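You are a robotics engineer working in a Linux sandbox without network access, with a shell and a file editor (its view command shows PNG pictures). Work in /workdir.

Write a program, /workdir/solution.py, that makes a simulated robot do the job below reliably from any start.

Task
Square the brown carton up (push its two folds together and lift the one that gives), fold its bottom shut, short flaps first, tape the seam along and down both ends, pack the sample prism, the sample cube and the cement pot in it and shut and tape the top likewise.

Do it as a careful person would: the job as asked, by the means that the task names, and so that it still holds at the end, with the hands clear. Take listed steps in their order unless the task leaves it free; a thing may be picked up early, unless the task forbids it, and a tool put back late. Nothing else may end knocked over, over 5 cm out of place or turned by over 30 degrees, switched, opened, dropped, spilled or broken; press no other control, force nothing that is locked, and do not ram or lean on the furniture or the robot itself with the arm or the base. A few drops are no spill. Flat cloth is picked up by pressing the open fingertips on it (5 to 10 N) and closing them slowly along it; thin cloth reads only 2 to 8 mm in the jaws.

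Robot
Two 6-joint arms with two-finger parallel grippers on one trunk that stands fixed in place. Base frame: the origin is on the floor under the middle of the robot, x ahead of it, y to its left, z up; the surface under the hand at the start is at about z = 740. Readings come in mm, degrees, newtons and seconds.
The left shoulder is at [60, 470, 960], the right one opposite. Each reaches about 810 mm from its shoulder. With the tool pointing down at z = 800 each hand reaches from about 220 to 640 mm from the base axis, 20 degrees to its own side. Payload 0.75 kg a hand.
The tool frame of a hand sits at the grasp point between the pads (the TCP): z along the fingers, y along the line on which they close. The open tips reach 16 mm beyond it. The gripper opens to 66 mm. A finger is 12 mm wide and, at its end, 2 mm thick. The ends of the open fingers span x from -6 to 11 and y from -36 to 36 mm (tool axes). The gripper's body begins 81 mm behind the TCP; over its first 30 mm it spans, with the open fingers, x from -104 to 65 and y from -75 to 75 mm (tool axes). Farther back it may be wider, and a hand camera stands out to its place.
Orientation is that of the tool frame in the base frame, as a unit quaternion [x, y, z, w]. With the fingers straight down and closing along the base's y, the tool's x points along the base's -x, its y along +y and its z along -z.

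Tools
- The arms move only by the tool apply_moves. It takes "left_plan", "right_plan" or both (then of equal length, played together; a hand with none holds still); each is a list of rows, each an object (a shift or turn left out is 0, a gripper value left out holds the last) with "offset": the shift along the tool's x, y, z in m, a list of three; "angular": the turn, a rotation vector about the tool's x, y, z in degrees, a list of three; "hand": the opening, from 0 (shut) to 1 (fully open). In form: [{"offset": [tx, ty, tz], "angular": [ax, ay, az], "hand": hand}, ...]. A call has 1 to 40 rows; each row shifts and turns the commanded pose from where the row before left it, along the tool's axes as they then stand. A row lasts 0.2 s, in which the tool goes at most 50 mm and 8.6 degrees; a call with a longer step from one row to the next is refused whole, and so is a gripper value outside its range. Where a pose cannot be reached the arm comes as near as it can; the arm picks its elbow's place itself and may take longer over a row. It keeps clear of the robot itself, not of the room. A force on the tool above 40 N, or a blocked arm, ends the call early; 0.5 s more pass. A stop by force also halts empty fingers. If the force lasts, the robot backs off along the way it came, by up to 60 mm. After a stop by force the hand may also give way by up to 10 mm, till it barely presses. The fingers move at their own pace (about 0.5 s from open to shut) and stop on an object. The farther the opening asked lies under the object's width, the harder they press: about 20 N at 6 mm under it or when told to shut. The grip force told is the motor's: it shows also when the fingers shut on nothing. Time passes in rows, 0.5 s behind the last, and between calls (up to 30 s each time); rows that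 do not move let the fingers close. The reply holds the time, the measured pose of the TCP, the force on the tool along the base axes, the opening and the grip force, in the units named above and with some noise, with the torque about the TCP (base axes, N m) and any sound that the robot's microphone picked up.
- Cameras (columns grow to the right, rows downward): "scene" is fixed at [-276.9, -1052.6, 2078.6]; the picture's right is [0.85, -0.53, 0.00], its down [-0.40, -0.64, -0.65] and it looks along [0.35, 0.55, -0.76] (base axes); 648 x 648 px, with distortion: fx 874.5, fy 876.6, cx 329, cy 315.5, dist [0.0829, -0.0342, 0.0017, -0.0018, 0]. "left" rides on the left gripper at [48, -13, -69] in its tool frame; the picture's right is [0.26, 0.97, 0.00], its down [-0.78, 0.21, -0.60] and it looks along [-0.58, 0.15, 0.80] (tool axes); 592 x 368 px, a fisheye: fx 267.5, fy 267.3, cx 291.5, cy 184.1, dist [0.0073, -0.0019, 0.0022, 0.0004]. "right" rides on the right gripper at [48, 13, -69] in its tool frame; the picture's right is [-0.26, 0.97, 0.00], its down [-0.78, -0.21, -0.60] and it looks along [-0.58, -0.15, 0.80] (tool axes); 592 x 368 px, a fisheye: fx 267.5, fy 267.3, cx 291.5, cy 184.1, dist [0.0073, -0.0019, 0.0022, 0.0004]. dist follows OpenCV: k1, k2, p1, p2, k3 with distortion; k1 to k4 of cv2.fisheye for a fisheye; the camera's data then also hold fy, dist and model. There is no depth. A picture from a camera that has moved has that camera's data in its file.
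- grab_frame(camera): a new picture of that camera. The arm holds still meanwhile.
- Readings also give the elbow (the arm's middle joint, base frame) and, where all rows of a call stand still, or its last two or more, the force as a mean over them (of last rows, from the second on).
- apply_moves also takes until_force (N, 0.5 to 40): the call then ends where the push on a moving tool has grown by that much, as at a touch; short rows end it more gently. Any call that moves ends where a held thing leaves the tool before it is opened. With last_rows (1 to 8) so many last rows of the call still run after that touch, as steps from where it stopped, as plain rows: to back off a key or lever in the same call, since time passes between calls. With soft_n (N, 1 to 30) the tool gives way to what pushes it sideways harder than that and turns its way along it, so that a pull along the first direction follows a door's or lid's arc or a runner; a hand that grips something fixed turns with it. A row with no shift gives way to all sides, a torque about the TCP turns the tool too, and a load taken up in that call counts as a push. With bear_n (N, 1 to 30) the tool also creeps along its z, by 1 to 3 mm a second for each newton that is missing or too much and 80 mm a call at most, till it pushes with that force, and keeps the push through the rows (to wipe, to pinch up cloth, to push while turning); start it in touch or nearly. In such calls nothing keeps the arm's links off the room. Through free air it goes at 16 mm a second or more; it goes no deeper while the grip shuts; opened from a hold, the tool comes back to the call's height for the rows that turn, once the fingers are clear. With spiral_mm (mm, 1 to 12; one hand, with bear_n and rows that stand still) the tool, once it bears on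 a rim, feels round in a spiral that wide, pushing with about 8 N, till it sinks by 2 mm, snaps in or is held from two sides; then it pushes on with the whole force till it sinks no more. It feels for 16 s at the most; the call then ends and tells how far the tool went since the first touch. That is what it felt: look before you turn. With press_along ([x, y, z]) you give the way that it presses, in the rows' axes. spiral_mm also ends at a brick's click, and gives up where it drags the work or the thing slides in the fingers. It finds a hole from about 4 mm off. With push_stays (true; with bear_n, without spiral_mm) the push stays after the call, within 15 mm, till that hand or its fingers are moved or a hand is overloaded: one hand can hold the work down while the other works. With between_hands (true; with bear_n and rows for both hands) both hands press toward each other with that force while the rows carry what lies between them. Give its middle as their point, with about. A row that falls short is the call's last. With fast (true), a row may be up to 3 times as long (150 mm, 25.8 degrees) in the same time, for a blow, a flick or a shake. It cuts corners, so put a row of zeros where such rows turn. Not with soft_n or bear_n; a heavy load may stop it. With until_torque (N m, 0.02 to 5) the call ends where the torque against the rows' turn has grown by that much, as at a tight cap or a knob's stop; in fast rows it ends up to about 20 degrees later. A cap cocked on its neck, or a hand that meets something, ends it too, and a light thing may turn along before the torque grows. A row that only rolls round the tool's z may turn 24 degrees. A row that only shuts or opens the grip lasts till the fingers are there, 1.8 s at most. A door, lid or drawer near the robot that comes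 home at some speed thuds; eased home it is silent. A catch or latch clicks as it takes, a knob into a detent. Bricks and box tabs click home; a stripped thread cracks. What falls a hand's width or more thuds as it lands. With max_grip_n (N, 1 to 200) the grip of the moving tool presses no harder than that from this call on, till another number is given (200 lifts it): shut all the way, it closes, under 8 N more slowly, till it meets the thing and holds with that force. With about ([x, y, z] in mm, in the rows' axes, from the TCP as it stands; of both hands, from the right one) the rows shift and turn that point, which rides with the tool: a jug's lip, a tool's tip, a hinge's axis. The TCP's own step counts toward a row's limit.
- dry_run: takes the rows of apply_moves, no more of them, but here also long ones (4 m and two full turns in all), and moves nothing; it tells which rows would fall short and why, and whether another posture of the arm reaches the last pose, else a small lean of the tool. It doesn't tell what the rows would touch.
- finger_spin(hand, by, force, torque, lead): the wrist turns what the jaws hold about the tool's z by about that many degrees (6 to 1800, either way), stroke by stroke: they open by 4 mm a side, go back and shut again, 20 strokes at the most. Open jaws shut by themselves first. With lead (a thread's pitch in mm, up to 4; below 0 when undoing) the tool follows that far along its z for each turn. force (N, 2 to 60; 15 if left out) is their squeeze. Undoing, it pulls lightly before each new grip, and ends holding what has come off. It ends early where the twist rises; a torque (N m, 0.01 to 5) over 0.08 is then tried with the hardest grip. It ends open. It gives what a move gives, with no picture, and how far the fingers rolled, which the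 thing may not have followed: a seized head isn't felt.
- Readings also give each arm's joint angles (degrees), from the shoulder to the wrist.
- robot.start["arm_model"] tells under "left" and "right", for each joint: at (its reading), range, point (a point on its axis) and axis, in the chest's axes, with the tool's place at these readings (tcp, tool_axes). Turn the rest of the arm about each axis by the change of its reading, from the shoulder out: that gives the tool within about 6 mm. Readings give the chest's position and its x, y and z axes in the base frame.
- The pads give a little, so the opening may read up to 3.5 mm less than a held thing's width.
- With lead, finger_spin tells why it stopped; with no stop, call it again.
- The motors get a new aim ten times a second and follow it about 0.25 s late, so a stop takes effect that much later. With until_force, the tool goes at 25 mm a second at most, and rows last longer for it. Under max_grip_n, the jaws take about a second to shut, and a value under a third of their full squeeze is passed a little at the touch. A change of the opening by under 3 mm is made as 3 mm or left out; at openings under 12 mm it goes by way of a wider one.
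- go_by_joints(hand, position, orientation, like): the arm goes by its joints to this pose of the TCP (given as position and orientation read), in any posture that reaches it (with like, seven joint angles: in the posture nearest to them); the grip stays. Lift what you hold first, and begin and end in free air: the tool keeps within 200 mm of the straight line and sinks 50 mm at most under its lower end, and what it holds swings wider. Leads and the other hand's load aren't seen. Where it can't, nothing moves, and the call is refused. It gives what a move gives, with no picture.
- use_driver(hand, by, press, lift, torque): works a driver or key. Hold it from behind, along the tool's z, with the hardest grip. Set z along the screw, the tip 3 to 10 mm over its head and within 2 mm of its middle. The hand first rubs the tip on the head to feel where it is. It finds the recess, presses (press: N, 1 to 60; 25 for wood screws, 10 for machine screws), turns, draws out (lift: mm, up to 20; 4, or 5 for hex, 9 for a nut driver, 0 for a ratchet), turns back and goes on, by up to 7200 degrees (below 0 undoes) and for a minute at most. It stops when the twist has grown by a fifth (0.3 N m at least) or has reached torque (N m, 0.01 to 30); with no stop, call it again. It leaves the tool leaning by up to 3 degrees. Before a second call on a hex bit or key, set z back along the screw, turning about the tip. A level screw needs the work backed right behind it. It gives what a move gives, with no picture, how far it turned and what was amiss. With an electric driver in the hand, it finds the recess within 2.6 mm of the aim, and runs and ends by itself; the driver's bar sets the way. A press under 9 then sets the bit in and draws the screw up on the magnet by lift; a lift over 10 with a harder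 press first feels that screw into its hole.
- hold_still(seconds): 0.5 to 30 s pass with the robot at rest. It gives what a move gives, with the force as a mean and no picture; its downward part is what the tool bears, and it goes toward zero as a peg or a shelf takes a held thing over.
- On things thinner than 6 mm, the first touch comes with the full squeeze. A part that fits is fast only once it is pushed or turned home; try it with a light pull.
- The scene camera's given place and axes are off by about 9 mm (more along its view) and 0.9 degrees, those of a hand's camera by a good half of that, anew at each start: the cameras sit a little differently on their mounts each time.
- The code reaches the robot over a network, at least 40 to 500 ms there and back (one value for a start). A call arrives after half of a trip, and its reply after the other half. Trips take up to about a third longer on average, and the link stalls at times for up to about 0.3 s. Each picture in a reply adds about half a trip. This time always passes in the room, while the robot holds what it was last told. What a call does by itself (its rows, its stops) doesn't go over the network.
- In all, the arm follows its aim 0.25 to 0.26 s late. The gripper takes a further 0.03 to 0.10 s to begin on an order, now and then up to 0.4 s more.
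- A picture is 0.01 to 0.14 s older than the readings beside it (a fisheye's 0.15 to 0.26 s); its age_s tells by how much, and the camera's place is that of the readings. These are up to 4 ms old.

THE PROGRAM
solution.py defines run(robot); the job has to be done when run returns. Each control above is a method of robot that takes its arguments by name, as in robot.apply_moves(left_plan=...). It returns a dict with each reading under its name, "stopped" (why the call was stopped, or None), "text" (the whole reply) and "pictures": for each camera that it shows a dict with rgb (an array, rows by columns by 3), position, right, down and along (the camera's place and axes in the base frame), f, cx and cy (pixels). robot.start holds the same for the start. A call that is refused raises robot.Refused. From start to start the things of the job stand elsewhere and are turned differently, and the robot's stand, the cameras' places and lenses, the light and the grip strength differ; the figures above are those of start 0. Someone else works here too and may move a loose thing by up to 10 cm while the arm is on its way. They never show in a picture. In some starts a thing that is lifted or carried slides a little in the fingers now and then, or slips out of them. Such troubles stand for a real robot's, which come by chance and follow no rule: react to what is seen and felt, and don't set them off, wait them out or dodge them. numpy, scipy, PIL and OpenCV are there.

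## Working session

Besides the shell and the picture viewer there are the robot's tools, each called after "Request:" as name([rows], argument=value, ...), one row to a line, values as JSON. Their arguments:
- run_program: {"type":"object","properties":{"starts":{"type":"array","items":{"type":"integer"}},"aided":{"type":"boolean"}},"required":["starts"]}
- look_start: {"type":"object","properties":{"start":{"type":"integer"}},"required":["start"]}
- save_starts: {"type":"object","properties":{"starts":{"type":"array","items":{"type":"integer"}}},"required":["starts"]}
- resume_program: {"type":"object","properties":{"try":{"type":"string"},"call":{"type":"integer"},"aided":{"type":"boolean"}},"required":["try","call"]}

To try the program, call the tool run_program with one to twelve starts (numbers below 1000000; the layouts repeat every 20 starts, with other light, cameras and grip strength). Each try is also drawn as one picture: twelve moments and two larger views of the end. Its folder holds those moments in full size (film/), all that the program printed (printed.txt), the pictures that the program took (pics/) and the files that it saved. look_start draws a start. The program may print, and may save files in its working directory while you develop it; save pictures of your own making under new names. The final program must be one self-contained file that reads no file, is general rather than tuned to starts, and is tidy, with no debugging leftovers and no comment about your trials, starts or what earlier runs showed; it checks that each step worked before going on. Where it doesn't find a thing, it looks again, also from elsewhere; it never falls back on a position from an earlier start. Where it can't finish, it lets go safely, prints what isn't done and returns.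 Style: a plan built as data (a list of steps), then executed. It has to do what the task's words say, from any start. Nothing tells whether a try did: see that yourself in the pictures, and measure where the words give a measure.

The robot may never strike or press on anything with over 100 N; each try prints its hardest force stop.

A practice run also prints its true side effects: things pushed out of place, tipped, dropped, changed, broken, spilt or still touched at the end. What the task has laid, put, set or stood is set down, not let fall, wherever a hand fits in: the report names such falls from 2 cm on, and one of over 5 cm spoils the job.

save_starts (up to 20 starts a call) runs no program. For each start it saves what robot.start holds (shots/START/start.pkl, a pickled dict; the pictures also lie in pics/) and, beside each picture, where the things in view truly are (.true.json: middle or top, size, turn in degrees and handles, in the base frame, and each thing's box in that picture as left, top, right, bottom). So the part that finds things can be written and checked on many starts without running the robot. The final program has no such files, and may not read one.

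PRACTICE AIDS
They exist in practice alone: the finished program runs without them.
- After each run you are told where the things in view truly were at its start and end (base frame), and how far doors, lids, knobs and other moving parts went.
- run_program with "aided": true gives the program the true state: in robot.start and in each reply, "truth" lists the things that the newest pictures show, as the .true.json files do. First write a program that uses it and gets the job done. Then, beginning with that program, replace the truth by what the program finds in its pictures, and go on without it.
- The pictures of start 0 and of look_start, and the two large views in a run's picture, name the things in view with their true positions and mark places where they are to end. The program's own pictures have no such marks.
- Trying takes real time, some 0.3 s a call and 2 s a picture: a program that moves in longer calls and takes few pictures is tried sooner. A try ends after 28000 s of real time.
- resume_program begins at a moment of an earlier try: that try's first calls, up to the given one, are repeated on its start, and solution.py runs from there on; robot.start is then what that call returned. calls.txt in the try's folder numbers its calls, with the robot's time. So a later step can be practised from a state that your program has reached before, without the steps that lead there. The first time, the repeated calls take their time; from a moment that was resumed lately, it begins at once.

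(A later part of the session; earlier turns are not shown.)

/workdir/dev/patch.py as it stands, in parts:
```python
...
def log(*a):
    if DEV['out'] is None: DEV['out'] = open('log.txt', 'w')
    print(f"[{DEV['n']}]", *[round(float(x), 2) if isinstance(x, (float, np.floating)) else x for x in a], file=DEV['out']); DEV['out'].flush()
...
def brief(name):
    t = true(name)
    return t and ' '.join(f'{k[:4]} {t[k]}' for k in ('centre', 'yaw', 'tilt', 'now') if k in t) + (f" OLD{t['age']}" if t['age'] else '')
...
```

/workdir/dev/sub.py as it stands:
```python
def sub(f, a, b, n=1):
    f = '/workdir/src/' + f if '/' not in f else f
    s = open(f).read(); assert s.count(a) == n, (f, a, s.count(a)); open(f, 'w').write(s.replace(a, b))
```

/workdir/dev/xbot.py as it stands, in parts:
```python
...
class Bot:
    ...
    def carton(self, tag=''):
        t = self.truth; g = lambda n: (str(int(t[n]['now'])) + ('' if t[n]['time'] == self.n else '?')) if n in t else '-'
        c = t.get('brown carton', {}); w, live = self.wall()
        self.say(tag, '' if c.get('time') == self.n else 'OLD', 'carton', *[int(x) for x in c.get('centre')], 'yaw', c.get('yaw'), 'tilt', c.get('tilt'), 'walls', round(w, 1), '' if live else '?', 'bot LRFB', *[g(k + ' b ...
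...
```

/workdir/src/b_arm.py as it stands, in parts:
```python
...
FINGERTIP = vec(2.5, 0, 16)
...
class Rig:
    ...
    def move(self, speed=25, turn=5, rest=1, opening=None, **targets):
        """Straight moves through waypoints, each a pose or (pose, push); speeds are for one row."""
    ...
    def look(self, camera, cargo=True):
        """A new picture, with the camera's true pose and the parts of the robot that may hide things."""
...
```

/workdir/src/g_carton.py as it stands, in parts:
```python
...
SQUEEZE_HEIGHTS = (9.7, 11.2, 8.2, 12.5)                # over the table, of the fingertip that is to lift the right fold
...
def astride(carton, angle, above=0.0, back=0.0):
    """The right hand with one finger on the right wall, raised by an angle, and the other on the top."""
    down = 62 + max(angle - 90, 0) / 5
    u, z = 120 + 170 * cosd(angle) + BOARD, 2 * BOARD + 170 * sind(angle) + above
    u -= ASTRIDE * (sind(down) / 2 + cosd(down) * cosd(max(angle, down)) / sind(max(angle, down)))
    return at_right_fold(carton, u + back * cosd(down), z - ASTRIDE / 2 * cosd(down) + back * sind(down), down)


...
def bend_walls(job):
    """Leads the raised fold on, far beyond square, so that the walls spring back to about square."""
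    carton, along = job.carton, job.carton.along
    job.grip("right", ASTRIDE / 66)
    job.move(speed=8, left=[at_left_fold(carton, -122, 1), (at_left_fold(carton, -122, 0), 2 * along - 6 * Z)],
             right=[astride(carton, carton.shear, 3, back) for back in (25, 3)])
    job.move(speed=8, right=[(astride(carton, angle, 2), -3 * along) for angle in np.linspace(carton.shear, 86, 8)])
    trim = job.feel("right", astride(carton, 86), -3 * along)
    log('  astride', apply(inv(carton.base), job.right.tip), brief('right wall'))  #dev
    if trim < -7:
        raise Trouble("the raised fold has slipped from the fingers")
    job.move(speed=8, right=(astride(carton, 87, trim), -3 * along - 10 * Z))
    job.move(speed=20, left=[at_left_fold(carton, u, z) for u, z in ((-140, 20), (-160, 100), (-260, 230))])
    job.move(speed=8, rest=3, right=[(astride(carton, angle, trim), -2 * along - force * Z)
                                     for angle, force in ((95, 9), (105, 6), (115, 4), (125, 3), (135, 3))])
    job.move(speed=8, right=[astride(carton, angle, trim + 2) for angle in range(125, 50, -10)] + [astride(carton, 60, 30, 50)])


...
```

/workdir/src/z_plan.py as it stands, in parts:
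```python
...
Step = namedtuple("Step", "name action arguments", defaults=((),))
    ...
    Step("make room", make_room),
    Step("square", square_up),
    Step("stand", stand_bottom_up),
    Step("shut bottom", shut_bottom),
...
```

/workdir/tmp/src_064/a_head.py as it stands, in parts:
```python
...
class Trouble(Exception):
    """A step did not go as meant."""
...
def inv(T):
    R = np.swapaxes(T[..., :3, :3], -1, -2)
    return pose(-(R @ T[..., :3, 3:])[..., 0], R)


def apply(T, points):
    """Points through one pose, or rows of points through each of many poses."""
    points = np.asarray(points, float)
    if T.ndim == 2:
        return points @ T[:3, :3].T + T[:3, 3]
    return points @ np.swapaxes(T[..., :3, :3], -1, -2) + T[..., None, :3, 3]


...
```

```bash
cd /workdir; cat src/b_arm.py
```

```text
# ---------------------------------------------------------------------------------------- arms

SIDES = ("left", "right")
SIGN = {"left": -1, "right": 1}
UPPER_ARM, UPPER_BEND, FOREARM, HAND = 305.9, 11.25, 300.0, 199.7
REACH = 594.0                                           # of the wrist, from the shoulder
LIMITS = np.array([[-175, 175], [-104, 70], [2, 178], [-175, 175], [-105, 126], [-175, 175]], float)
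HOME = vec(0, -20, 90, 0, 100, 0)
STIFFNESS = np.radians([60, 240, 200, 60, 125, 22])     # N m a degree
SAG = vec(0, 0.18, 0.11, 0.68, 0.26, 2.0)               # degrees a N m of the arm's own weight
FRICTION = vec(0.12, 0.12, 0.15, 0.13, 0.14, 0.18)      # degrees
LOADED_FRICTION = vec(0, 0.097, 0.056, 0, 0.25, 0)      # degrees a N m
# Spread of an arm's errors: six joint zeros, its stand's pose, its camera's pose.
ERROR_SPREAD = vec(2, 2, 2, 5, 2, 2, 4, 4, 4, 0.5, 0.5, 0.5, 6, 4, 6, 0.5, 0.5, 0.5)
FINGERTIP = vec(2.5, 0, 16)
# Balls (x, y, z, radius) that cover a finger, from its pad outward, and the rest of the hand.
FINGER_BALLS = np.array([(3, 2, 12, 7), (4, 5, 1, 9), (7, 9, -12, 12), (10, 14, -29, 16), (12, 22, -52, 21),
                         (-7, 8, -27, 13), (-12, 13, -50, 19)], float)
HAND_BALLS = np.array([(0, 52, -102, 25), (0, -52, -102, 25), (0, 0, -108, 32), (-80, 0, -102, 28),
                       (-45, 0, -125, 26), (48, 0, -88, 24), (0, 0, -152, 38), (0, 0, -200, 38)], float)
PLATFORM_FRONT, PLATFORM_TOP = 172.0, 848.0             # of the slab that the arms stand on
PLATFORM = (pose((PLATFORM_FRONT - 290, 0, PLATFORM_TOP - 130)), vec(300, 640, 140))
TABLE_TOP = (pose((500, 0, TABLE - 200)), vec(1000, 1500, 200))


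def shoulder(side):
    return vec(60, -470 * SIGN[side], 960)


def chain(side, q):
    """Tool pose, elbow, wrist and joint axes for joint angles (one set or rows of them)."""
    s = SIGN[side]
    waist = spin(2, s * q[..., 0])
    fore = waist @ spin(1, q[..., 1] + q[..., 2])
    rolled = fore @ spin(2, s * q[..., 3])
    tool = rolled @ spin(1, q[..., 4]) @ spin(2, s * q[..., 5])
    elbow = shoulder(side) + UPPER_ARM * (waist @ spin(1, q[..., 1] + UPPER_BEND))[..., 2]
    wrist = elbow + FOREARM * fore[..., 2]
    axes = [s * waist[..., 2], waist[..., 1], waist[..., 1], s * fore[..., 2], rolled[..., 1], s * tool[..., 2]]
    return pose(wrist + HAND * tool[..., 2], tool), elbow, wrist, np.stack(axes, -2)


def forward(side, q):
    return chain(side, q)[0]


def inverse(side, T, wrist_up):
    """Joint angles for tool poses, with the wrist bent down or up; NaN where out of reach."""
    s, k = SIGN[side], -1 if wrist_up else 1
    w = T[..., :3, 3] - HAND * T[..., :3, 2] - shoulder(side)
    d = np.where((norm(w) > 60) & (norm(w) < UPPER_ARM + FOREARM - 1), norm(w), np.nan)
    waist, line = atand(w[..., 1], w[..., 0]), atand(norm(w[..., :2]), w[..., 2])
    upper = line - np.degrees(np.arccos((UPPER_ARM ** 2 + d * d - FOREARM ** 2) / (2 * UPPER_ARM * d)))
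    fore = line + np.degrees(np.arccos((FOREARM ** 2 + d * d - UPPER_ARM ** 2) / (2 * FOREARM * d)))
    M = np.swapaxes(spin(2, waist) @ spin(1, fore), -1, -2) @ T[..., :3, :3]
    return np.stack([s * waist, upper - UPPER_BEND, fore - upper + UPPER_BEND,
                     s * atand(k * M[..., 1, 2], k * M[..., 0, 2]),
                     k * np.degrees(np.arccos(np.clip(M[..., 2, 2], -1, 1))),
                     s * atand(k * M[..., 2, 1], -k * M[..., 2, 0])], -1)


def joint_margin(q):
    return np.nan_to_num(np.minimum(q - LIMITS[:, 0], LIMITS[:, 1] - q), nan=-1).min(-1)


def easy(q):
    """Whether postures are clear of the joints' ends and of the straight wrist."""
    return (joint_margin(q) > 3) & (np.abs(q[..., 4]) > 15)


def pointing(place, toward, down, roll=0, at=FINGERTIP):
    """The tool pose that points along a heading, dips by `down` and has its point `at` on `place`."""
    z = unit(toward) * cosd(down) - Z * sind(down)
    y = unit(np.cross(Z, toward))
    R = np.column_stack([np.cross(y, z), y, z]) @ spin(2, roll)
    return pose(place - R @ at, R)


class Arm:
    """One arm: its measured errors, how it sags and yields, and what it was last told."""

    def __init__(self, side, reply):
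        self.side = side
        self.set_errors(np.zeros(18))
        self.read(reply)
        self.contact = FINGERTIP                        # where pushes act, in the tool frame
        self.load = (0.0, NONE)                         # a held thing's weight and centre
        self.cargo = np.zeros((0, 4))                   # balls that cover a held thing
        self.let_be()

    def set_errors(self, errors):
        self.errors = errors
        self.stand = pose(shoulder(self.side)) @ small(errors[6:12]) @ pose(-shoulder(self.side))
        s = SIGN[self.side]
        along = unit((-0.577, -0.1535 * s, 0.802))
        down = unit(np.cross(along, (-0.257 * s, 0.966, 0)))
        self.mount = small(errors[12:]) @ pose((48, 12.7 * s, -70), np.column_stack([np.cross(down, along), down, along]))

    def read(self, reply):
        self.q = np.delete(np.array(reply[self.side + "_joint angles"], float), 2)
        self.width = reply[self.side + "_width"]

    def let_be(self):
        """Takes the joints as they stand for the aim."""
        self.aim, self.push, self.way = self.q.copy(), NONE, np.zeros(6)
        self.sent = self.unrubbed = self.aim + self.lead(self.aim, NONE, self.way)

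    def tool(self, q=None):
        """The true tool pose at joint readings (the present ones if none are given)."""
        return self.stand @ forward(self.side, (self.q if q is None else q) + self.errors[:6])

    @property
    def goal(self):
        return self.tool(self.aim)

    @property
    def tip(self):
        return apply(self.tool(), self.contact)

    def joints(self, T, wrist_up=False):
        return inverse(self.side, inv(self.stand) @ T, wrist_up) - self.errors[:6]

    def nearest_joints(self, T, near):
        both = near + wrap(np.array([self.joints(T, up) for up in (False, True)]) - near)
        q = both[np.argmin(np.abs(both - near).sum(1))]
        if joint_margin(q) < 0.5 or np.abs(q - near).max() > 35:
            raise Trouble(f"the {self.side} arm cannot reach {np.round(T[:3, 3])}")
        return q

    def stretch(self, T):
        return norm(T[:3, 3] - HAND * T[:3, 2] - apply(self.stand, shoulder(self.side)))

    def within_reach(self, pose_at, lean=0):
        """pose_at(angle) for the least angle, from `lean` on, that brings the wrist within reach."""
        for angle in np.arange(lean, lean + 60, 0.5):
            if self.stretch(pose_at(angle)) < REACH:
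                return pose_at(angle)
        raise Trouble(f"the {self.side} arm cannot reach that far")

    def lead(self, q, push, way):
        """How far the command must lie beyond joint angles q to hold them and to push as asked."""
        T, elbow, wrist, axes = chain(self.side, q)
        pivots = np.array([shoulder(self.side)] * 2 + [elbow] + [wrist] * 3)

        def lever(point):
            return np.cross(axes, point - pivots) / 1000

        weight = -7.55 * lever(apply(T, (-10, 0, -112)))[:, 2] - 7.36 * lever((elbow + wrist) / 2)[:, 2] * (np.arange(6) < 3)
        torque = lever(apply(T, self.contact)) @ push + lever(apply(T, self.load[1]))[:, 2] * self.load[0]
        return torque / STIFFNESS - weight * SAG + 0.85 * way * (FRICTION + LOADED_FRICTION * np.abs(weight - torque))

    def set_aim(self, q, push=NONE):
        unrubbed = q + self.lead(q, push, 0)
        self.way = np.clip(self.way + np.clip((unrubbed - self.unrubbed) / 0.3, -0.7, 0.7), -1, 1)
        self.aim, self.push, self.unrubbed, self.sent = q, push, unrubbed, q + self.lead(q, push, self.way)

    def row(self, q, push, opening):
        """Advances the aim and gives the row of apply_moves that does so."""
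        before = forward(self.side, self.sent)
        self.set_aim(q, push)
        step = inv(before) @ forward(self.side, self.sent)
        row = {"offset": (step[:3, 3] / 1000).tolist(), "angular": rotvec(step).tolist()}
        return row if opening is None else dict(row, hand=float(opening))

    def compliance(self, direction):
        """Millimetres that the contact point yields for each newton along a direction."""
        give = self.lead(self.aim, direction, 0) - self.lead(self.aim, NONE, 0)
        return (apply(self.tool(self.aim + give), self.contact) - apply(self.goal, self.contact)) @ direction

    def finger_balls(self):
        half = FINGER_BALLS + (0, self.width / 2, 0, 0)
        return np.vstack([half, half * (1, -1, 1, 1)])

    def balls(self, q, cargo=True):
        """Centres and radii of balls that cover fingers, hand, held thing and forearm at joints q."""
        local = np.vstack([self.finger_balls()] + [self.cargo] * cargo + [HAND_BALLS])
        T, elbow, wrist, _ = chain(self.side, q + self.errors[:6])
        forearm = np.stack([wrist + t * (elbow - wrist) for t in (0.2, 0.4, 0.6, 0.8, 1)], -2)
        centres = np.concatenate([apply(T, local[:, :3]), forearm], -2)
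        return apply(self.stand, centres), np.r_[local[:, 3], [36] * 5]

    def bulk(self, cargo):
        """Balls (x, y, z, radius) that cover the whole arm as it stands, the fingers first."""
        _, elbow, wrist, _ = chain(self.side, self.q + self.errors[:6])
        centres = np.vstack([np.linspace(shoulder(self.side), elbow, 7), np.linspace(elbow, wrist, 7)[1:3]])
        upper = np.column_stack([apply(self.stand, centres), (65, 60, 55, 55, 55, 65, 65, 55, 45)])
        return np.vstack([np.column_stack(self.balls(self.q, cargo)), upper])


class Rig:
    """Moves both arms, takes pictures and keeps free travel clear of the known things."""

    def __init__(self, robot):
        self.robot = robot
        self.arms = {side: Arm(side, robot.start) for side in SIDES}
        self.scene_shift = np.eye(4)
        self.gains = {}
        self.heard = []

    def obstacles(self):
        """Boxes to keep clear of, by name: each a pose and half sizes."""
        return {"platform": PLATFORM, "table": TABLE_TOP}

    def call(self, control, **arguments):
        try:
            reply = getattr(self.robot, control)(**arguments)
        except self.robot.Refused as refusal:
            log('refused', control, refusal)  #dev
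            raise Trouble(f"{control} was refused: {refusal}") from refusal
        record(self, control, reply)  #dev
        if "left_width" in reply:
            for arm in self.arms.values():
                arm.read(reply)
        self.heard += str(reply.get("heard") or "").replace(",", " ").split()
        return reply

    def play(self, paths, openings=None, **options):
        """Runs rows of (joint angles, push) for one arm or both."""
        count = max(map(len, paths.values()))
        for first in range(0, count, 40):
            plans = {side + "_plan": [self.arms[side].row(*path[min(i, len(path) - 1)], (openings or {}).get(side))
                                      for i in range(first, min(count, first + 40))] for side, path in paths.items()}
            try:
                reply = self.call("apply_moves", **plans, **options)
                fault = reply["stopped"] or next((f"{key}: {reply[key]}" for key in reply if "out of reach" in key), None)
            except Trouble as refusal:
                fault = str(refusal)
            if fault:
                for side in paths:
                    self.relax(side)
                raise Trouble(fault.split(";")[0])

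    def relax(self, side):
        """Commands the arm to stay where it is, so that its command is known again."""
        self.arms[side].let_be()
        try:
            self.swing(side, self.arms[side].aim)
        except Trouble:
            self.arms[side].let_be()

    def swing(self, side, q):
        arm = self.arms[side]
        before = dict(vars(arm))
        arm.set_aim(q)
        T = forward(side, arm.sent)
        try:
            reply = self.call("go_by_joints", hand=side, position=T[:3, 3].tolist(), like=np.insert(arm.sent, 2, 0).tolist(),
                              orientation=Rotation.from_matrix(T[:3, :3]).as_quat().tolist())
        except Trouble:
            vars(arm).update(before)
            raise
        if reply["stopped"] or np.abs(arm.q - q).max() > 12:
            arm.let_be()
            raise Trouble(reply["stopped"] or f"the {side} arm took another posture")

    def move(self, speed=25, turn=5, rest=1, opening=None, **targets):
        """Straight moves through waypoints, each a pose or (pose, push); speeds are for one row."""
        legs = {side: [w if isinstance(w, tuple) else (w, NONE) for w in (way if isinstance(way, list) else [way])]
                for side, way in targets.items()}
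        paths = {side: [(self.arms[side].aim, self.arms[side].push)] for side in legs}
        for k in range(max(map(len, legs.values()))):
            starts = {side: (self.arms[side].tool(path[-1][0]), path[-1][1]) for side, path in paths.items()}
            ends = {side: way[min(k, len(way) - 1)] for side, way in legs.items()}
            rows = 1
            for side in legs:
                distance, angle = gap(starts[side][0], ends[side][0])
                strain = norm(ends[side][1] - starts[side][1])
                rows = max(rows, int(np.ceil(max((distance + strain) / speed, (distance + 7 * strain) / 36, angle / turn))))
            for side, path in paths.items():
                (A, f), (B, g) = starts[side], ends[side]
                for t in np.arange(1, rows + 1) / rows:
                    path.append((self.arms[side].nearest_joints(blend(A, B, t), path[-1][0]), f + t * (g - f)))
        self.play({side: path[1:] + path[-1:] * rest for side, path in paths.items()}, dict.fromkeys(legs, opening))

    def shift(self, side, *steps, speed=20):
        """Moves a hand by one shift after another."""
        T = self.arms[side].goal
        self.move(speed=speed, **{side: [shifted(T, by) for by in np.cumsum(steps, 0)]})

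    def settle(self, side, T, push=NONE, axes=(1, 1, 1)):
        """Brings a hand in free air onto a pose by its readings; gives the trim that this took."""
        trim = NONE
        for _ in range(4):
            self.move(speed=8, rest=2, **{side: (shifted(T, trim), push)})
            miss = (T[:3, 3] - self.arms[side].tool()[:3, 3]) * axes
            if norm(miss) < 0.8 or norm(miss) > 12:
                break
            trim = trim + 0.8 * miss
        return trim

    def feel(self, side, T, push=NONE):
        """Lowers a hand in small steps onto what it should meet at pose T; gives by how much higher it meets it."""
        arm, lags = self.arms[side], []
        for above in range(10, -11, -2):
            self.move(speed=12, rest=2, **{side: (shifted(T, above * Z), push)})
            lags.append(arm.tool()[2, 3] - arm.goal[2, 3])
            if lags[-1] - min(lags) > 3:
                break
        log('  feel', side, np.round(lags, 1), arm.tool()[2, 3] - T[2, 3])  #dev
        return arm.tool()[2, 3] - T[2, 3]

    def grip(self, side, opening, force=200):
        arm = self.arms[side]
        self.play({side: [(arm.aim, arm.push)] * (6 if force < 200 else 3)}, {side: opening}, max_grip_n=force)
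        return arm.width

    def rooms(self, side, q, ignore=()):
        """The distances of the arm at joints q (rows of them) from the other arm and from each obstacle."""
        centres, radii = self.arms[side].balls(q)
        other = self.arms[SIDES[side == "left"]]
        there, sizes = other.balls(other.q)
        rooms = [(norm(centres[..., None, :] - there) - sizes).min(-1) - 10]
        rooms += [box_distance(*box, centres) for name, box in self.obstacles().items() if name not in ignore]
        return np.nan_to_num(np.stack(rooms, -1) - radii[:, None], nan=-1e3).min(-2)

    def clearance(self, side, q, ignore=()):
        return self.rooms(side, q, ignore).min(-1)

    def route(self, side, q):
        """Joint waypoints to q that keep clear of everything, the plainest first."""
        start = self.arms[side].aim
        need = np.minimum(18, self.rooms(side, np.array([start, q])).min(0) - 3)

        def raised(p, by):
            return np.maximum(p - (0, by, 0, 0, 0, 0), LIMITS[:, 0] + 5)

        lifts = (15, 30, 45)
        options = [[]] + [[raised(p, by)] for by in lifts for p in (start, q)]
        options += [[raised(start, by), raised(q, by)] for by in lifts]
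        options += [[raised(start, a), HOME, raised(q, b)] for a in (0, 30) for b in (0, 30)]
        rated = []
        for vias in options:
            stops = [start] + vias + [q]
            rooms = self.rooms(side, np.vstack([np.linspace(a, b, 30) for a, b in zip(stops, stops[1:])])).min(0)
            if (rooms >= need).all():
                yield stops[1:]
            rated.append(((rooms - np.minimum(0, need - 12)).min(), stops[1:]))
        room, stops = max(rated, key=lambda r: r[0])
        if room > 0:
            yield stops

    def travel(self, side, goal, wrist_up=False):
        """Takes an arm through free air to joint angles or to a tool pose."""
        arm = self.arms[side]
        q = arm.joints(goal, wrist_up) if goal.ndim == 2 else goal
        if joint_margin(q) < 0.5:
            raise Trouble(f"the {side} arm cannot reach {np.round(goal[:3, 3]) if goal.ndim == 2 else 'that posture'}")
        fault = Trouble(f"no free way for the {side} arm")
        for attempt in range(3):
            stops = next(itertools.islice(self.route(side, q), attempt, None), None)
            if stops is None:
                break
            try:
                for stop in stops:
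                    (self.carry if len(arm.cargo) else self.stride)(side, stop)
                return
            except Trouble as trouble:
                fault = trouble
                if len(arm.cargo):
                    break
        raise fault

    def stride(self, side, q):
        start = self.arms[side].aim
        parts = int(np.ceil((np.abs(q - start) / vec(50, 40, 40, 100, 70, 180)).max() + 1e-6))
        for stop in np.linspace(start, q, parts + 1)[1:]:
            self.swing(side, stop)

    def carry(self, side, q):
        """Like stride, but in slow rows, for a hand that holds something."""
        start = self.arms[side].aim
        poses = forward(side, np.linspace(start, q, 21))
        distance, angle = gap(poses[:-1], poses[1:])
        rows = int(np.ceil(max(distance.max() * 20 / 25, angle.max() * 20 / 5, np.abs(q - start).max() / 8, 1)))
        self.play({side: [(p, NONE) for p in np.linspace(start, q, rows + 1)[1:]] + [(q, NONE)]})

    def go_home(self, *sides):
        for side in sides or SIDES:
            self.travel(side, HOME)

    def look(self, camera, cargo=True):
        """A new picture, with the camera's true pose and the parts of the robot that may hide things."""
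        if camera in SIDES:
            self.call("hold_still", seconds=0.5)
        view = View(self.call("grab_frame", camera=camera)["pictures"][camera])
        hiding = [arm.bulk(cargo) for arm in self.arms.values()]
        if camera in SIDES:
            arm = self.arms[camera]
            view.q, view.T = arm.q, arm.tool() @ arm.mount
            hiding[SIDES.index(camera)] = hiding[SIDES.index(camera)][:2 * len(FINGER_BALLS) + len(arm.cargo) * cargo]
        else:
            view.given, view.T = view.T, view.T @ self.scene_shift
        view.camera, view.hiding = camera, np.vstack(hiding)
        if camera not in self.gains:
            self.gains[camera] = view.table_gains()
        view.gains = self.gains[camera]
        keep_view(self, view)  #dev
        return view

    def viewpoints(self, side, target, places, room=30):
        """Joint angles, and for each its place's number, that put the hand's camera at places, facing a target."""
        arm = self.arms[side]
        along = unit(target - places)
        right = unit(np.cross(along, Z + 0.01 * X))
        R = np.stack([right, np.cross(along, right), along], -1)[:, None] @ spin(2, np.arange(0, 360, 20)) @ spin(0, -14)
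        tools = pose(places[:, None], R).reshape(-1, 4, 4) @ inv(arm.mount)
        q = np.vstack([arm.joints(tools, up) for up in (False, True)])
        index = np.tile(np.repeat(np.arange(len(places)), R.shape[1]), 2)
        fine = easy(q) & (joint_margin(q) > 8) & (q[:, 1] > -62) & (q[:, 2] > 35) & (q[:, 2] < 148)
        q, index = q[fine], index[fine]
        fine = self.clearance(side, q) > room
        return q[fine], index[fine]

    def face(self, side, target, wish):
        """Turns a hand's camera to a target, from the free place nearest to the one wished."""
        places = wish + grid(span(120, 60), span(120, 60), (-30, 0, 40, 90))
        q, index = self.viewpoints(side, target, places)
        cost = norm(places[index] - wish) + np.abs(q - self.arms[side].aim) @ vec(0.3, 0.3, 0.3, 0.5, 0.5, 0.2)
        for k in np.argsort(cost)[:3]:
            try:
                return self.travel(side, q[k])
            except Trouble:
                if len(self.arms[side].cargo):
                    raise
        raise Trouble(f"the {side} hand finds no place to look from")

    def look_at(self, side, target, wish):
        self.face(side, target, wish)
        return self.look(side)
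```

```bash
cd /workdir; W=220 dev/l 080 2 "square" | grep -v "hold \|fold \|roll \|candidate\|(130" | head -60; cat dev/patch.py; cat dev/build
```

```text
# ---- development only
import pickle, traceback, time as _time
np.set_printoptions(precision=2, suppress=True, linewidth=220)
DEV = dict(n=0, truth={}, states=[], views=[], calls=[], out=None, clock=0)
def log(*a):
    if DEV['out'] is None: DEV['out'] = open('log.txt', 'w')
    print(f"[{DEV['n']}]", *[round(float(x), 2) if isinstance(x, (float, np.floating)) else x for x in a], file=DEV['out']); DEV['out'].flush()
def take_truth(reply):
    for t in reply.get('truth') or []: DEV['truth'][t['name'].replace('brown carton ', '')] = dict(t, time=DEV['n'])
def record(rig, control, r):
    DEV['n'] += 1; take_truth(r); DEV['clock'] = r.get('clock', DEV['clock'])
    extra = {k: str(v)[:130] for k, v in r.items() if k not in ('text', 'truth', 'pictures', 'clock', 'taken', 'arm_model', 'stops so far') and not k.startswith(('left_', 'right_', 'chest', 'stopped in')) and 'allow a turn' not in k and v is not None}
    if extra: log('  !', extra)
    DEV['last'] = {k: v for k, v in r.items() if k not in ('pictures', 'truth')} if 'left_width' in r else DEV.get('last')
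def keep_view(rig, view):
    view.n = DEV['n']
    DEV['views'].append({k: v for k, v in vars(view).items() if k not in ('rgb', 'tints')} | dict(truth=dict(DEV['truth']), step=DEV.get('step'), tools={s: a.tool() for s, a in rig.arms.items()}))
def true(name):
    t = DEV['truth'].get(name)
    return t and dict(t, age=DEV['n'] - t['time'])
def brief(name):
    t = true(name)
    return t and ' '.join(f'{k[:4]} {t[k]}' for k in ('centre', 'yaw', 'tilt', 'now') if k in t) + (f" OLD{t['age']}" if t['age'] else '')
def flaps(end):
    return [(lambda t: t and (str(int(t['now'])) + '?' * bool(t['age'])))(true(f'{w} {end} flap')) for w in ('front', 'right', 'back', 'left')]
def truth_place(name, place, found=None):
    log('  seen', name, place[:2, 3], yaw_of(place), found and (found.count, round(found.share, 2)), '| true', brief(name))
def truth_hold(job, good):
    T = job.left.tool() @ job.holds['left'][1]; log('  held', good.name, apply(T, good.half[2] * Z), 'width', job.left.width, '| true', brief(good.name))
def truth_carton(c, found=None, reach=None, hands=''):
    near = c.solid.frames[0 if c.stance != 'upright' else 2, :3, 3]; w = true('right wall')
    log('  carton', c.stance, c.base[:2, 3], yaw_of(c.base), 'shear', c.shear, np.round(c.upper).astype(int), found and (reach, ''.join(h[0] for h in hands), found.count, round(found.share, 2)), 'front wall', np.round(near), '| true', brief('brown carton'), w and w['now'], *flaps('top' if c.stance == 'upright' else 'bottom'))
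def state_of(job):
    keep = {k: v for k, v in vars(job).items() if k not in ('robot', 'arms', 'left', 'right')}
    return dict(job=dict(keep, carton=job.carton and tuple(job.carton)), arms={s: dict(vars(a)) for s, a in job.arms.items()}, n=DEV['n'], truth=DEV['truth'])
def restore(job, st):
    vars(job).update(st['job']); job.carton = job.carton and Carton(*job.carton); DEV['n'] = st['n']; DEV['truth'] = st['truth']
    for s, a in job.arms.items(): vars(a).update(st['arms'][s])
def mark(job, name):
    DEV['states'].append((name, DEV['n'], pickle.dumps(state_of(job))))
def skip_step(job, number, step):
    DEV['job'] = job
    if 'RESUME' in globals() and not DEV.get('resumed'):
        if step.name != RESUME[0]: return True
        DEV['resumed'] = True; restore(job, pickle.loads(RESUME[2]))
    if DEV.get('stopped'): return True
    DEV['step'] = step.name; mark(job, step.name); log('=====', step.name, 'clock', int(DEV['clock']), 'cpu', int(_time.process_time()))
    if step.name == globals().get('UNTIL'): DEV['stopped'] = True; return True
_run = run
def run(robot):
    take_truth(robot.start)
    try: _run(robot)
    except Exception:
        log(traceback.format_exc()); print(traceback.format_exc()[-400:])
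    if 'job' in DEV: mark(DEV['job'], 'end')
    log('end clock', int(DEV['clock']), 'cpu', int(_time.process_time()))
    pickle.dump({k: DEV[k] for k in ('states', 'views')}, open('dev.pkl', 'wb'))
def true_hold(job, T=None, g=None):
    """gun in the right tool, from the truth"""
    g = g or true('blue tape gun'); T = job.right.tool() if T is None else T; c = apply(inv(T), g['centre']); h = apply(inv(T), g['handles'][0])
    d = c - h; gx = unit(d - Y * (d @ Y)); R = np.column_stack([gx, Y, np.cross(gx, Y)]) @ rot(Z, np.degrees(np.arcsin(d @ Y / 94.5) - np.arcsin(17 / 94.5)))
    return pose(c - R @ vec(0, 0, 29), R)
def hold_text(H):
    return f"pivot {atand(H[0, 0], H[2, 0]):.1f} inplane {np.degrees(np.arcsin(H[1, 0])):.1f} twist {np.degrees(np.arcsin(H[1, 2])):.1f} grip {apply(inv(H), PINCH_POINT)} roller {apply(H, ROLLER)}"
def truth_gun(job, found=None):
    log('  hold', hold_text(job.holds['right'][1]), found and (found.count, round(found.share, 2)), 'w', job.right.width, *(['| true', hold_text(true_hold(job)), true('blue tape gun')['age']] if true('blue tape gun') else []))
def truth_roller(job, w):
    G = job.right.tool() @ job.holds['right'][1]; p = apply(inv(job.carton.frame) @ G, ROLLER); H = job.holds['right'][1]
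    t = true('blue tape gun'); q = t and apply(inv(job.carton.frame) @ job.right.tool() @ true_hold(job), ROLLER)
    log('  roll', w, 'at', np.round(p), 'pitch', round(atand(G[2, 0], -G[:3, 0] @ job.carton.along)), 'true', t and np.round(q), job.heard, brief('brown carton'), *flaps('top' if job.carton.stance == 'upright' else 'bottom')[::2])
#!/usr/bin/env python3
"""build [final] [from TRY[:START] STEP] [until STEP] [extra FILE]"""
import sys, glob, os, pickle, re
os.chdir('/workdir'); a = sys.argv[1:]
src = ''.join(open(f).read() for f in sorted(glob.glob('src/[a-z]_*.py')))
if 'final' in a: src = ''.join(l for l in src.splitlines(True) if not l.rstrip().endswith('#dev'))
else:
    src += open('dev/patch.py').read()
    if 'extra' in a: src += open('dev/' + a[a.index('extra') + 1]).read()
    if 'from' in a:
        t, step = a[a.index('from') + 1:][:2]; t = t.split(':')
        d = glob.glob(f'runs/{int(t[0]):03d}_start{t[1] if len(t) > 1 else "*"}')[0]
        s = [s for s in pickle.load(open(d + '/dev.pkl', 'rb'))['states'] if s[0].startswith(step)][-1]
        name = a[a.index('as') + 1] if 'as' in a else s[0]
        src += f'RESUME = {(name, s[1], s[2])!r}\n'; print(d, 'call', s[1], s[0])
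    if 'until' in a: src += f"UNTIL = [s.name for s in PLAN if s.name.startswith({a[a.index('until') + 1]!r})][0]\n"
compile(src, 'solution.py', 'exec'); open('solution.py', 'w').write(src)/workdir/dev/lg: line 3: printf: 080: invalid octal number
cat: /workdir/runs/000_start2/log.txt: No such file or directory
```

```bash
cd /workdir; W=220 dev/l 80 2 "square" | grep -v "hold \|fold \|roll \|candidate\|(130" | head -60; echo; W=220 dev/l 80 7 "square" | grep -v "hold \|fold \|roll \|candidate\|(130" | head -60
```

```text
[188] ===== square clock 311 cpu 27
[200] carton lying [276.63 -99.08] -105.92 shear 2.2 [0 0 0 0] (18, 'lr', 96, 0.97) front wall [277. -99. 742.] | true [282, -102, 742] yaw -107 tilt 0 2 0 None 0 0
[211] feel left [1.6 2.2 1.9 2. 1.2 0.3 2.3 0.1 2.1 4.1] -3.91
[216] feel right [0.3 1.3 1.3 2.1 3.6] 5.63
[224] carton lying [336.53 -67.69] -92.78 shear 2.2 [0 0 0 0] (18, 'lr', 113, 0.99) front wall [337. -68. 742.] | true [341, -71, 742] yaw -93 tilt 0 2 0 0 0 0
[231] carton lying [337.21 -67.81] -92.92 shear 2.2 [0 0 0 0] (18, 'lr', 91, 0.98) front wall [337. -68. 742.] | true [341, -71, 742] yaw -93 tilt 0 2 0 0 0 0
[242] feel left [0. 2. 1.3 1.4 1.1 1.3 1.9 2.1 2.2 4.2] -3.77
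[247] feel right [-0.3 -0.4 0. 2. 3.5] 5.52
[255] carton lying [330.38 -70.52] -89.44 shear 2.2 [0 0 0 0] (18, 'lr', 103, 0.99) front wall [330. -71. 742.] | true [334, -73, 742] yaw -90 tilt 0 2 0 0 0 0
[263] carton lying [332.58 -70.92] -89.8 shear 2.2 [0 0 0 0] (18, 'lr', 83, 0.97) front wall [333. -71. 742.] | true [334, -73, 742] yaw -90 tilt 0 2 0 0 0 0
[273] feel right [0.7 0.9 1.4 1.4 1.4 2.4 4.6] 2.63
[280] squeeze 12.33 [-119.75 -2.64 -0.1 ] [289.64 -0.03 11.74]
[281] raised 20 miss -2.7 [-121.07 -2.67 -0.82] [280.04 -1.93 61.29] [335, -273, 770] now 19.2
[282] raised 40 miss -2.09 [-120.39 -2.73 -0.93] [251.72 -1.72 112.63] [335, -260, 796] now 39
[283] raised 78 miss -1.39 [-121.33 -2.37 -0.69] [155.26 -0.99 171.91] [335, -212, 826] now 78.3
[293] carton lying [332.94 -61.86] -89.92 shear 20.79 [ 0 1 -1 0] (18, 'lr', 184, 0.96) front wall [333. -62. 742.] | true [339, -65, 742] yaw -90 tilt 0 OLD3 20.4 0 0 0 0
[301] carton lying [335.53 -62.33] -90.43 shear 20.84 [-1 0 -1 0] (18, 'lr', 100, 0.84) front wall [336. -62. 742.] | true [339, -65, 742] yaw -90 tilt 0 20.4 0 0 0 0
[310] feel right [4.5 6.9 8.3] 14.26
[310] astride [114.91 4.5 183.23] [342, -189, 828] now 86
[322] carton lying [334.71 -66.47] -89.17 shear 59.57 [ 2 2 -1 0] (18, 'lr', 179, 0.76) front wall [335. -66. 742.] | true [340, -70, 742] yaw -90 tilt 0 59 0 0 0 0
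[322] carton lying [345.57 -44.32] -94 shear 2.2 [-1 0 -1 0] (18, 'lr', 12, 0.04) front wall [346. -44. 742.] | true [340, -70, 742] yaw -90 tilt 0 59 0 0 0 0
[322] carton lying [346.67 -44.33] -94.48 shear 3.65 [-1 0 0 0] (18, 'lr', 11, 0.03) front wall [347. -44. 742.] | true [340, -70, 742] yaw -90 tilt 0 59 0 0 0 0
[322] carton lying [343.29 -46.55] -94.21 shear 24.93 [-1 0 -1 0] (18, 'lr', 6, 0.02) front wall [343. -47. 742.] | true [340, -70, 742] yaw -90 tilt 0 59 0 0 0 0
[322] carton lying [335.03 -65.9 ] -89.13 shear 58.94 [ 0 -1 -2 0] (18, 'lr', 158, 0.62) front wall [335. -66. 742.] | true [340, -70, 742] yaw -90 tilt 0 59 0 0 0 0
[322] carton lying [334.74 -66.15] -89.19 shear 59.47 [ 2 2 -1 0] (18, 'lr', 176, 0.75) front wall [335. -66. 742.] | true [340, -70, 742] yaw -90 tilt 0 59 0 0 0 0
[322] carton lying [334.63 -66.53] -89.18 shear 59.6 [2 2 0 0] (18, 'lr', 179, 0.76) front wall [335. -67. 742.] | true [340, -70, 742] yaw -90 tilt 0 59 0 0 0 0
[322] carton lying [334.71 -66.47] -89.2 shear 59.62 [ 2 2 -1 0] (18, 'lr', 181, 0.77) front wall [335. -66. 742.] | true [340, -70, 742] yaw -90 tilt 0 59 0 0 0 0
[322] TROUBLE the carton has not stayed open
[322] Traceback (most recent call last):
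<run_path>.Trouble: the carton has not stayed open
[322] end clock 540 cpu 47

[194] ===== square clock 333 cpu 27
[206] carton lying [ 314.93 -140.7 ] -80.79 shear 2.2 [0 0 0 0] (18, 'lr', 241, 0.93) front wall [ 315. -141. 742.] | true [307, -143, 742] yaw -81 tilt 0 2 0 0? 0 0
[215] feel left [ 1.2 1.2 -0.8 1.7 1.2 1.2 0.6 2.7] -1.34
[220] feel right [0.4 0.3 0.2 1.7 3.5] 5.46
[228] carton lying [ 336.62 -140.05] -90.86 shear 2.2 [0 0 0 0] (18, 'lr', 301, 0.99) front wall [ 337. -140. 742.] | true [329, -143, 742] yaw -91 tilt 0 2 0 0? 0 0
[236] carton lying [ 336.65 -141.02] -90.9 shear 2.2 [0 0 0 0] (18, 'lr', 350, 1) front wall [ 337. -141. 742.] | true [329, -143, 742] yaw -91 tilt 0 2 0 0 0 0
[247] feel right [0.3 0.9 1. 0.6 0.6 2.7 4.4] 2.42
[252] squeeze 12.12 [-120.56 -3.53 2.28] [290.28 -2.42 14.09]
[253] raised 20 miss -2.6 [-119.55 -2.72 2.48] [282.09 -3.36 61.65] [325, -344, 769] now 18.9
[254] raised 40 miss -1.82 [-120.47 -3.43 0.9 ] [252.27 -1.86 113.31] [327, -329, 796] now 39
[255] raised 78 miss -0.2 [-120.96 -3.12 0.19] [157.54 -0.91 171.97] [328, -283, 826] now 78.2
[264] carton lying [ 339.19 -135.06] -90.84 shear 20.69 [ 5 1 -1 1] (18, 'lr', 308, 0.99) front wall [ 339. -135. 742.] | true [331, -137, 742] yaw -91 tilt 0 20.3 0 0 0 0
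[271] carton lying [ 338.95 -134.92] -90.68 shear 20.6 [8 1 0 1] (18, 'lr', 307, 0.97) front wall [ 339. -135. 742.] | true [331, -137, 742] yaw -91 tilt 0 20.3 0 0 0 0
[281] feel right [ 5.9 6.8 8.6 11.2] 15.18
[281] astride [114.89 4.43 184.15] [333, -261, 828] now 86.9
[293] carton lying [ 333.34 -133.16] -90.3 shear 56.91 [13 4 -3 -1] (18, 'lr', 332, 0.99) front wall [ 333. -133. 742.] | true [327, -134, 742] yaw -91 tilt 0 56.3 0 0 0 0
[293] TROUBLE the carton has not stayed open
[293] Traceback (most recent call last):
<run_path>.Trouble: the carton has not stayed open
[293] end clock 508 cpu 34
```

```bash
cd /workdir; ls runs/080_start2 runs/080_start2/film; sed -n 300,325p runs/080_start2/calls.txt | cut -c1-200
```

```text
runs/080_start2:
calls.txt
dev.pkl
film
film.png
log.txt
pics
printed.txt
solution.py

runs/080_start2/film:
00_0s.png
01_32s.png
02_69s.png
03_95s.png
04_137s.png
05_196s.png
06_247s.png
07_324s.png
08_408s.png
09_465s.png
10_509s.png
11_541s.png
300 487.3 s hold_still
301 487.6 s grab_frame
302 490.1 s apply_moves
303 492.1 s apply_moves
304 493.6 s apply_moves
305 495.6 s apply_moves
306 499.4 s apply_moves
307 506.4 s apply_moves
308 507.8 s apply_moves
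309 509.2 s apply_moves
310 510.7 s apply_moves
311 512.3 s apply_moves
312 516.6 s apply_moves
313 521.8 s apply_moves
314 530.8 s apply_moves
315 532.2 s apply_moves
316 534.2 s go_by_joints
317 536.1 s go_by_joints
318 536.5 s grab_frame
319 538.1 s hold_still
320 538.6 s grab_frame
321 540.1 s hold_still
322 540.5 s grab_frame
```

View /workdir/runs/080_start2/film/10_509s.png

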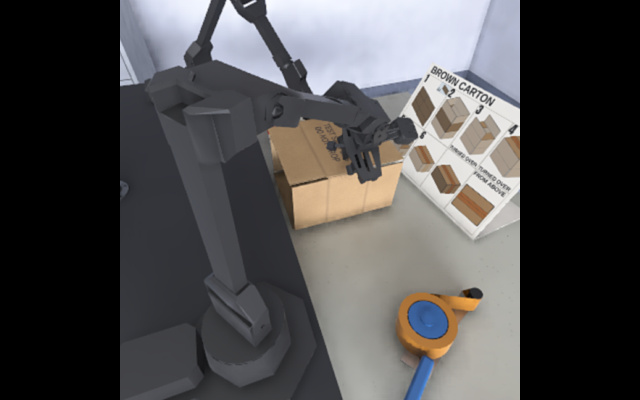

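```bash
cd /workdir; grep -n "def bend\|def square_up" -A32 runs/079_start1/solution.py | head -120
```

```text
1648:def square_up(job):
1649-    """Opens the flat carton to a tube, and bends its walls on beyond square so that they stay there."""
1650-    for height in SQUEEZE_HEIGHTS:
1651-        slide_into_place(job)
1652-        job.approach(lambda carton: {"left": at_left_fold(carton, -150, 90), "right": at_right_fold(carton, 315, 100)})
1653-        if raise_fold(job, height):
1654-            break
1655-        job.move(**{side: shifted(arm.goal, 100 * Z) for side, arm in job.arms.items()})
1656-        job.measure_carton(*SIDES)
1657-    else:
1658-        raise Trouble("the right fold does not come up")
1659-    carton = job.carton
1660-
1661-    def leading(angle, radius=170):
1662-        return at_right_fold(carton, *on_arc(angle, radius), 62 + (angle - 90) / 5)
1663-
1664-    job.move(speed=8, right=(leading(88), -carton.along - 6 * Z))
1665-    job.move(speed=20, left=[at_left_fold(carton, u, z) for u, z in ((-140, 20), (-160, 100), (-260, 230))])
1666-    job.move(speed=8, rest=3, right=[(leading(angle), -carton.along - 3 * Z) for angle in (100, 110, 120, 128, 135)])
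1667-    job.move(speed=8, right=[(leading(angle, 172), -Z) for angle in range(125, 60, -10)])
1668-    job.shift("right", 70 * Z + 30 * carton.along)
1669-    job.carton = carton._replace(shear=78)
1670-    job.look_round_carton()
1671-    if abs(job.carton.shear - 90) > 25:
1672-        raise Trouble("the carton has not stayed open")
1673-
1674-
1675-def pinch(place, along, roll, down, spread=0, force=0):
1676-    """Both hands' poses and pushes with the fingertips on the short walls, to either side of a place."""
1677-    return {side: (pointing(place + sign * (124 + spread) * along, -sign * along, down, roll * sign), -sign * force * along)
1678-            for side, sign in SIGN.items()}
1679-
1680-
```

```bash
cd /workdir; cat > /tmp/e.py <<'EOF'
import sys; sys.path.insert(0,'dev')
from sub import sub
sub('src/g_carton.py', '''def square_up(job):
    """Opens the flat carton to a tube that stands about square by itself."""
    for height in SQUEEZE_HEIGHTS:
        if job.carton.shear > 4.5:
            break
''', '''def open_carton(job):
    """Opens the flat carton so far that its right fold stays off the table."""
    for height in SQUEEZE_HEIGHTS:
        if job.carton.shear > 4.5:
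            break
''')
sub('src/g_carton.py', '''        raise Trouble("the right fold does not come up")
    if job.carton.shear < 62:
''', '''        raise Trouble("the right fold does not come up")


def square_up(job):
    """Makes the opened carton a tube that stands about square by itself."""
    if job.carton.shear < 62:
''')
sub('src/z_plan.py', '''    Step("square", square_up),
''', '''    Step("open", open_carton),
    Step("square", square_up),
''')
sub('src/g_carton.py', '''    job.move(speed=8, right=[(astride(carton, angle, 2), -3 * along) for angle in np.linspace(carton.shear, 86, 8)])
''', '''    for angle in np.linspace(carton.shear, 86, 8):
        job.move(speed=8, right=(astride(carton, angle, 2), -3 * along))
        job.look("right"); log('  arc', angle, apply(inv(carton.base), job.right.tip), apply(inv(carton.base) @ job.right.goal, FINGERTIP), job.right.width, brief('right wall'))  #dev
''')
EOF
python3 /tmp/e.py; cat dev/sub.py; dev/build from 80:2 square as open until stand
```

```text
def sub(f, a, b, n=1):
    f = '/workdir/src/' + f if '/' not in f else f
    s = open(f).read(); assert s.count(a) == n, (f, a, s.count(a)); open(f, 'w').write(s.replace(a, b))
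runs/080_start2 call 188 square
```

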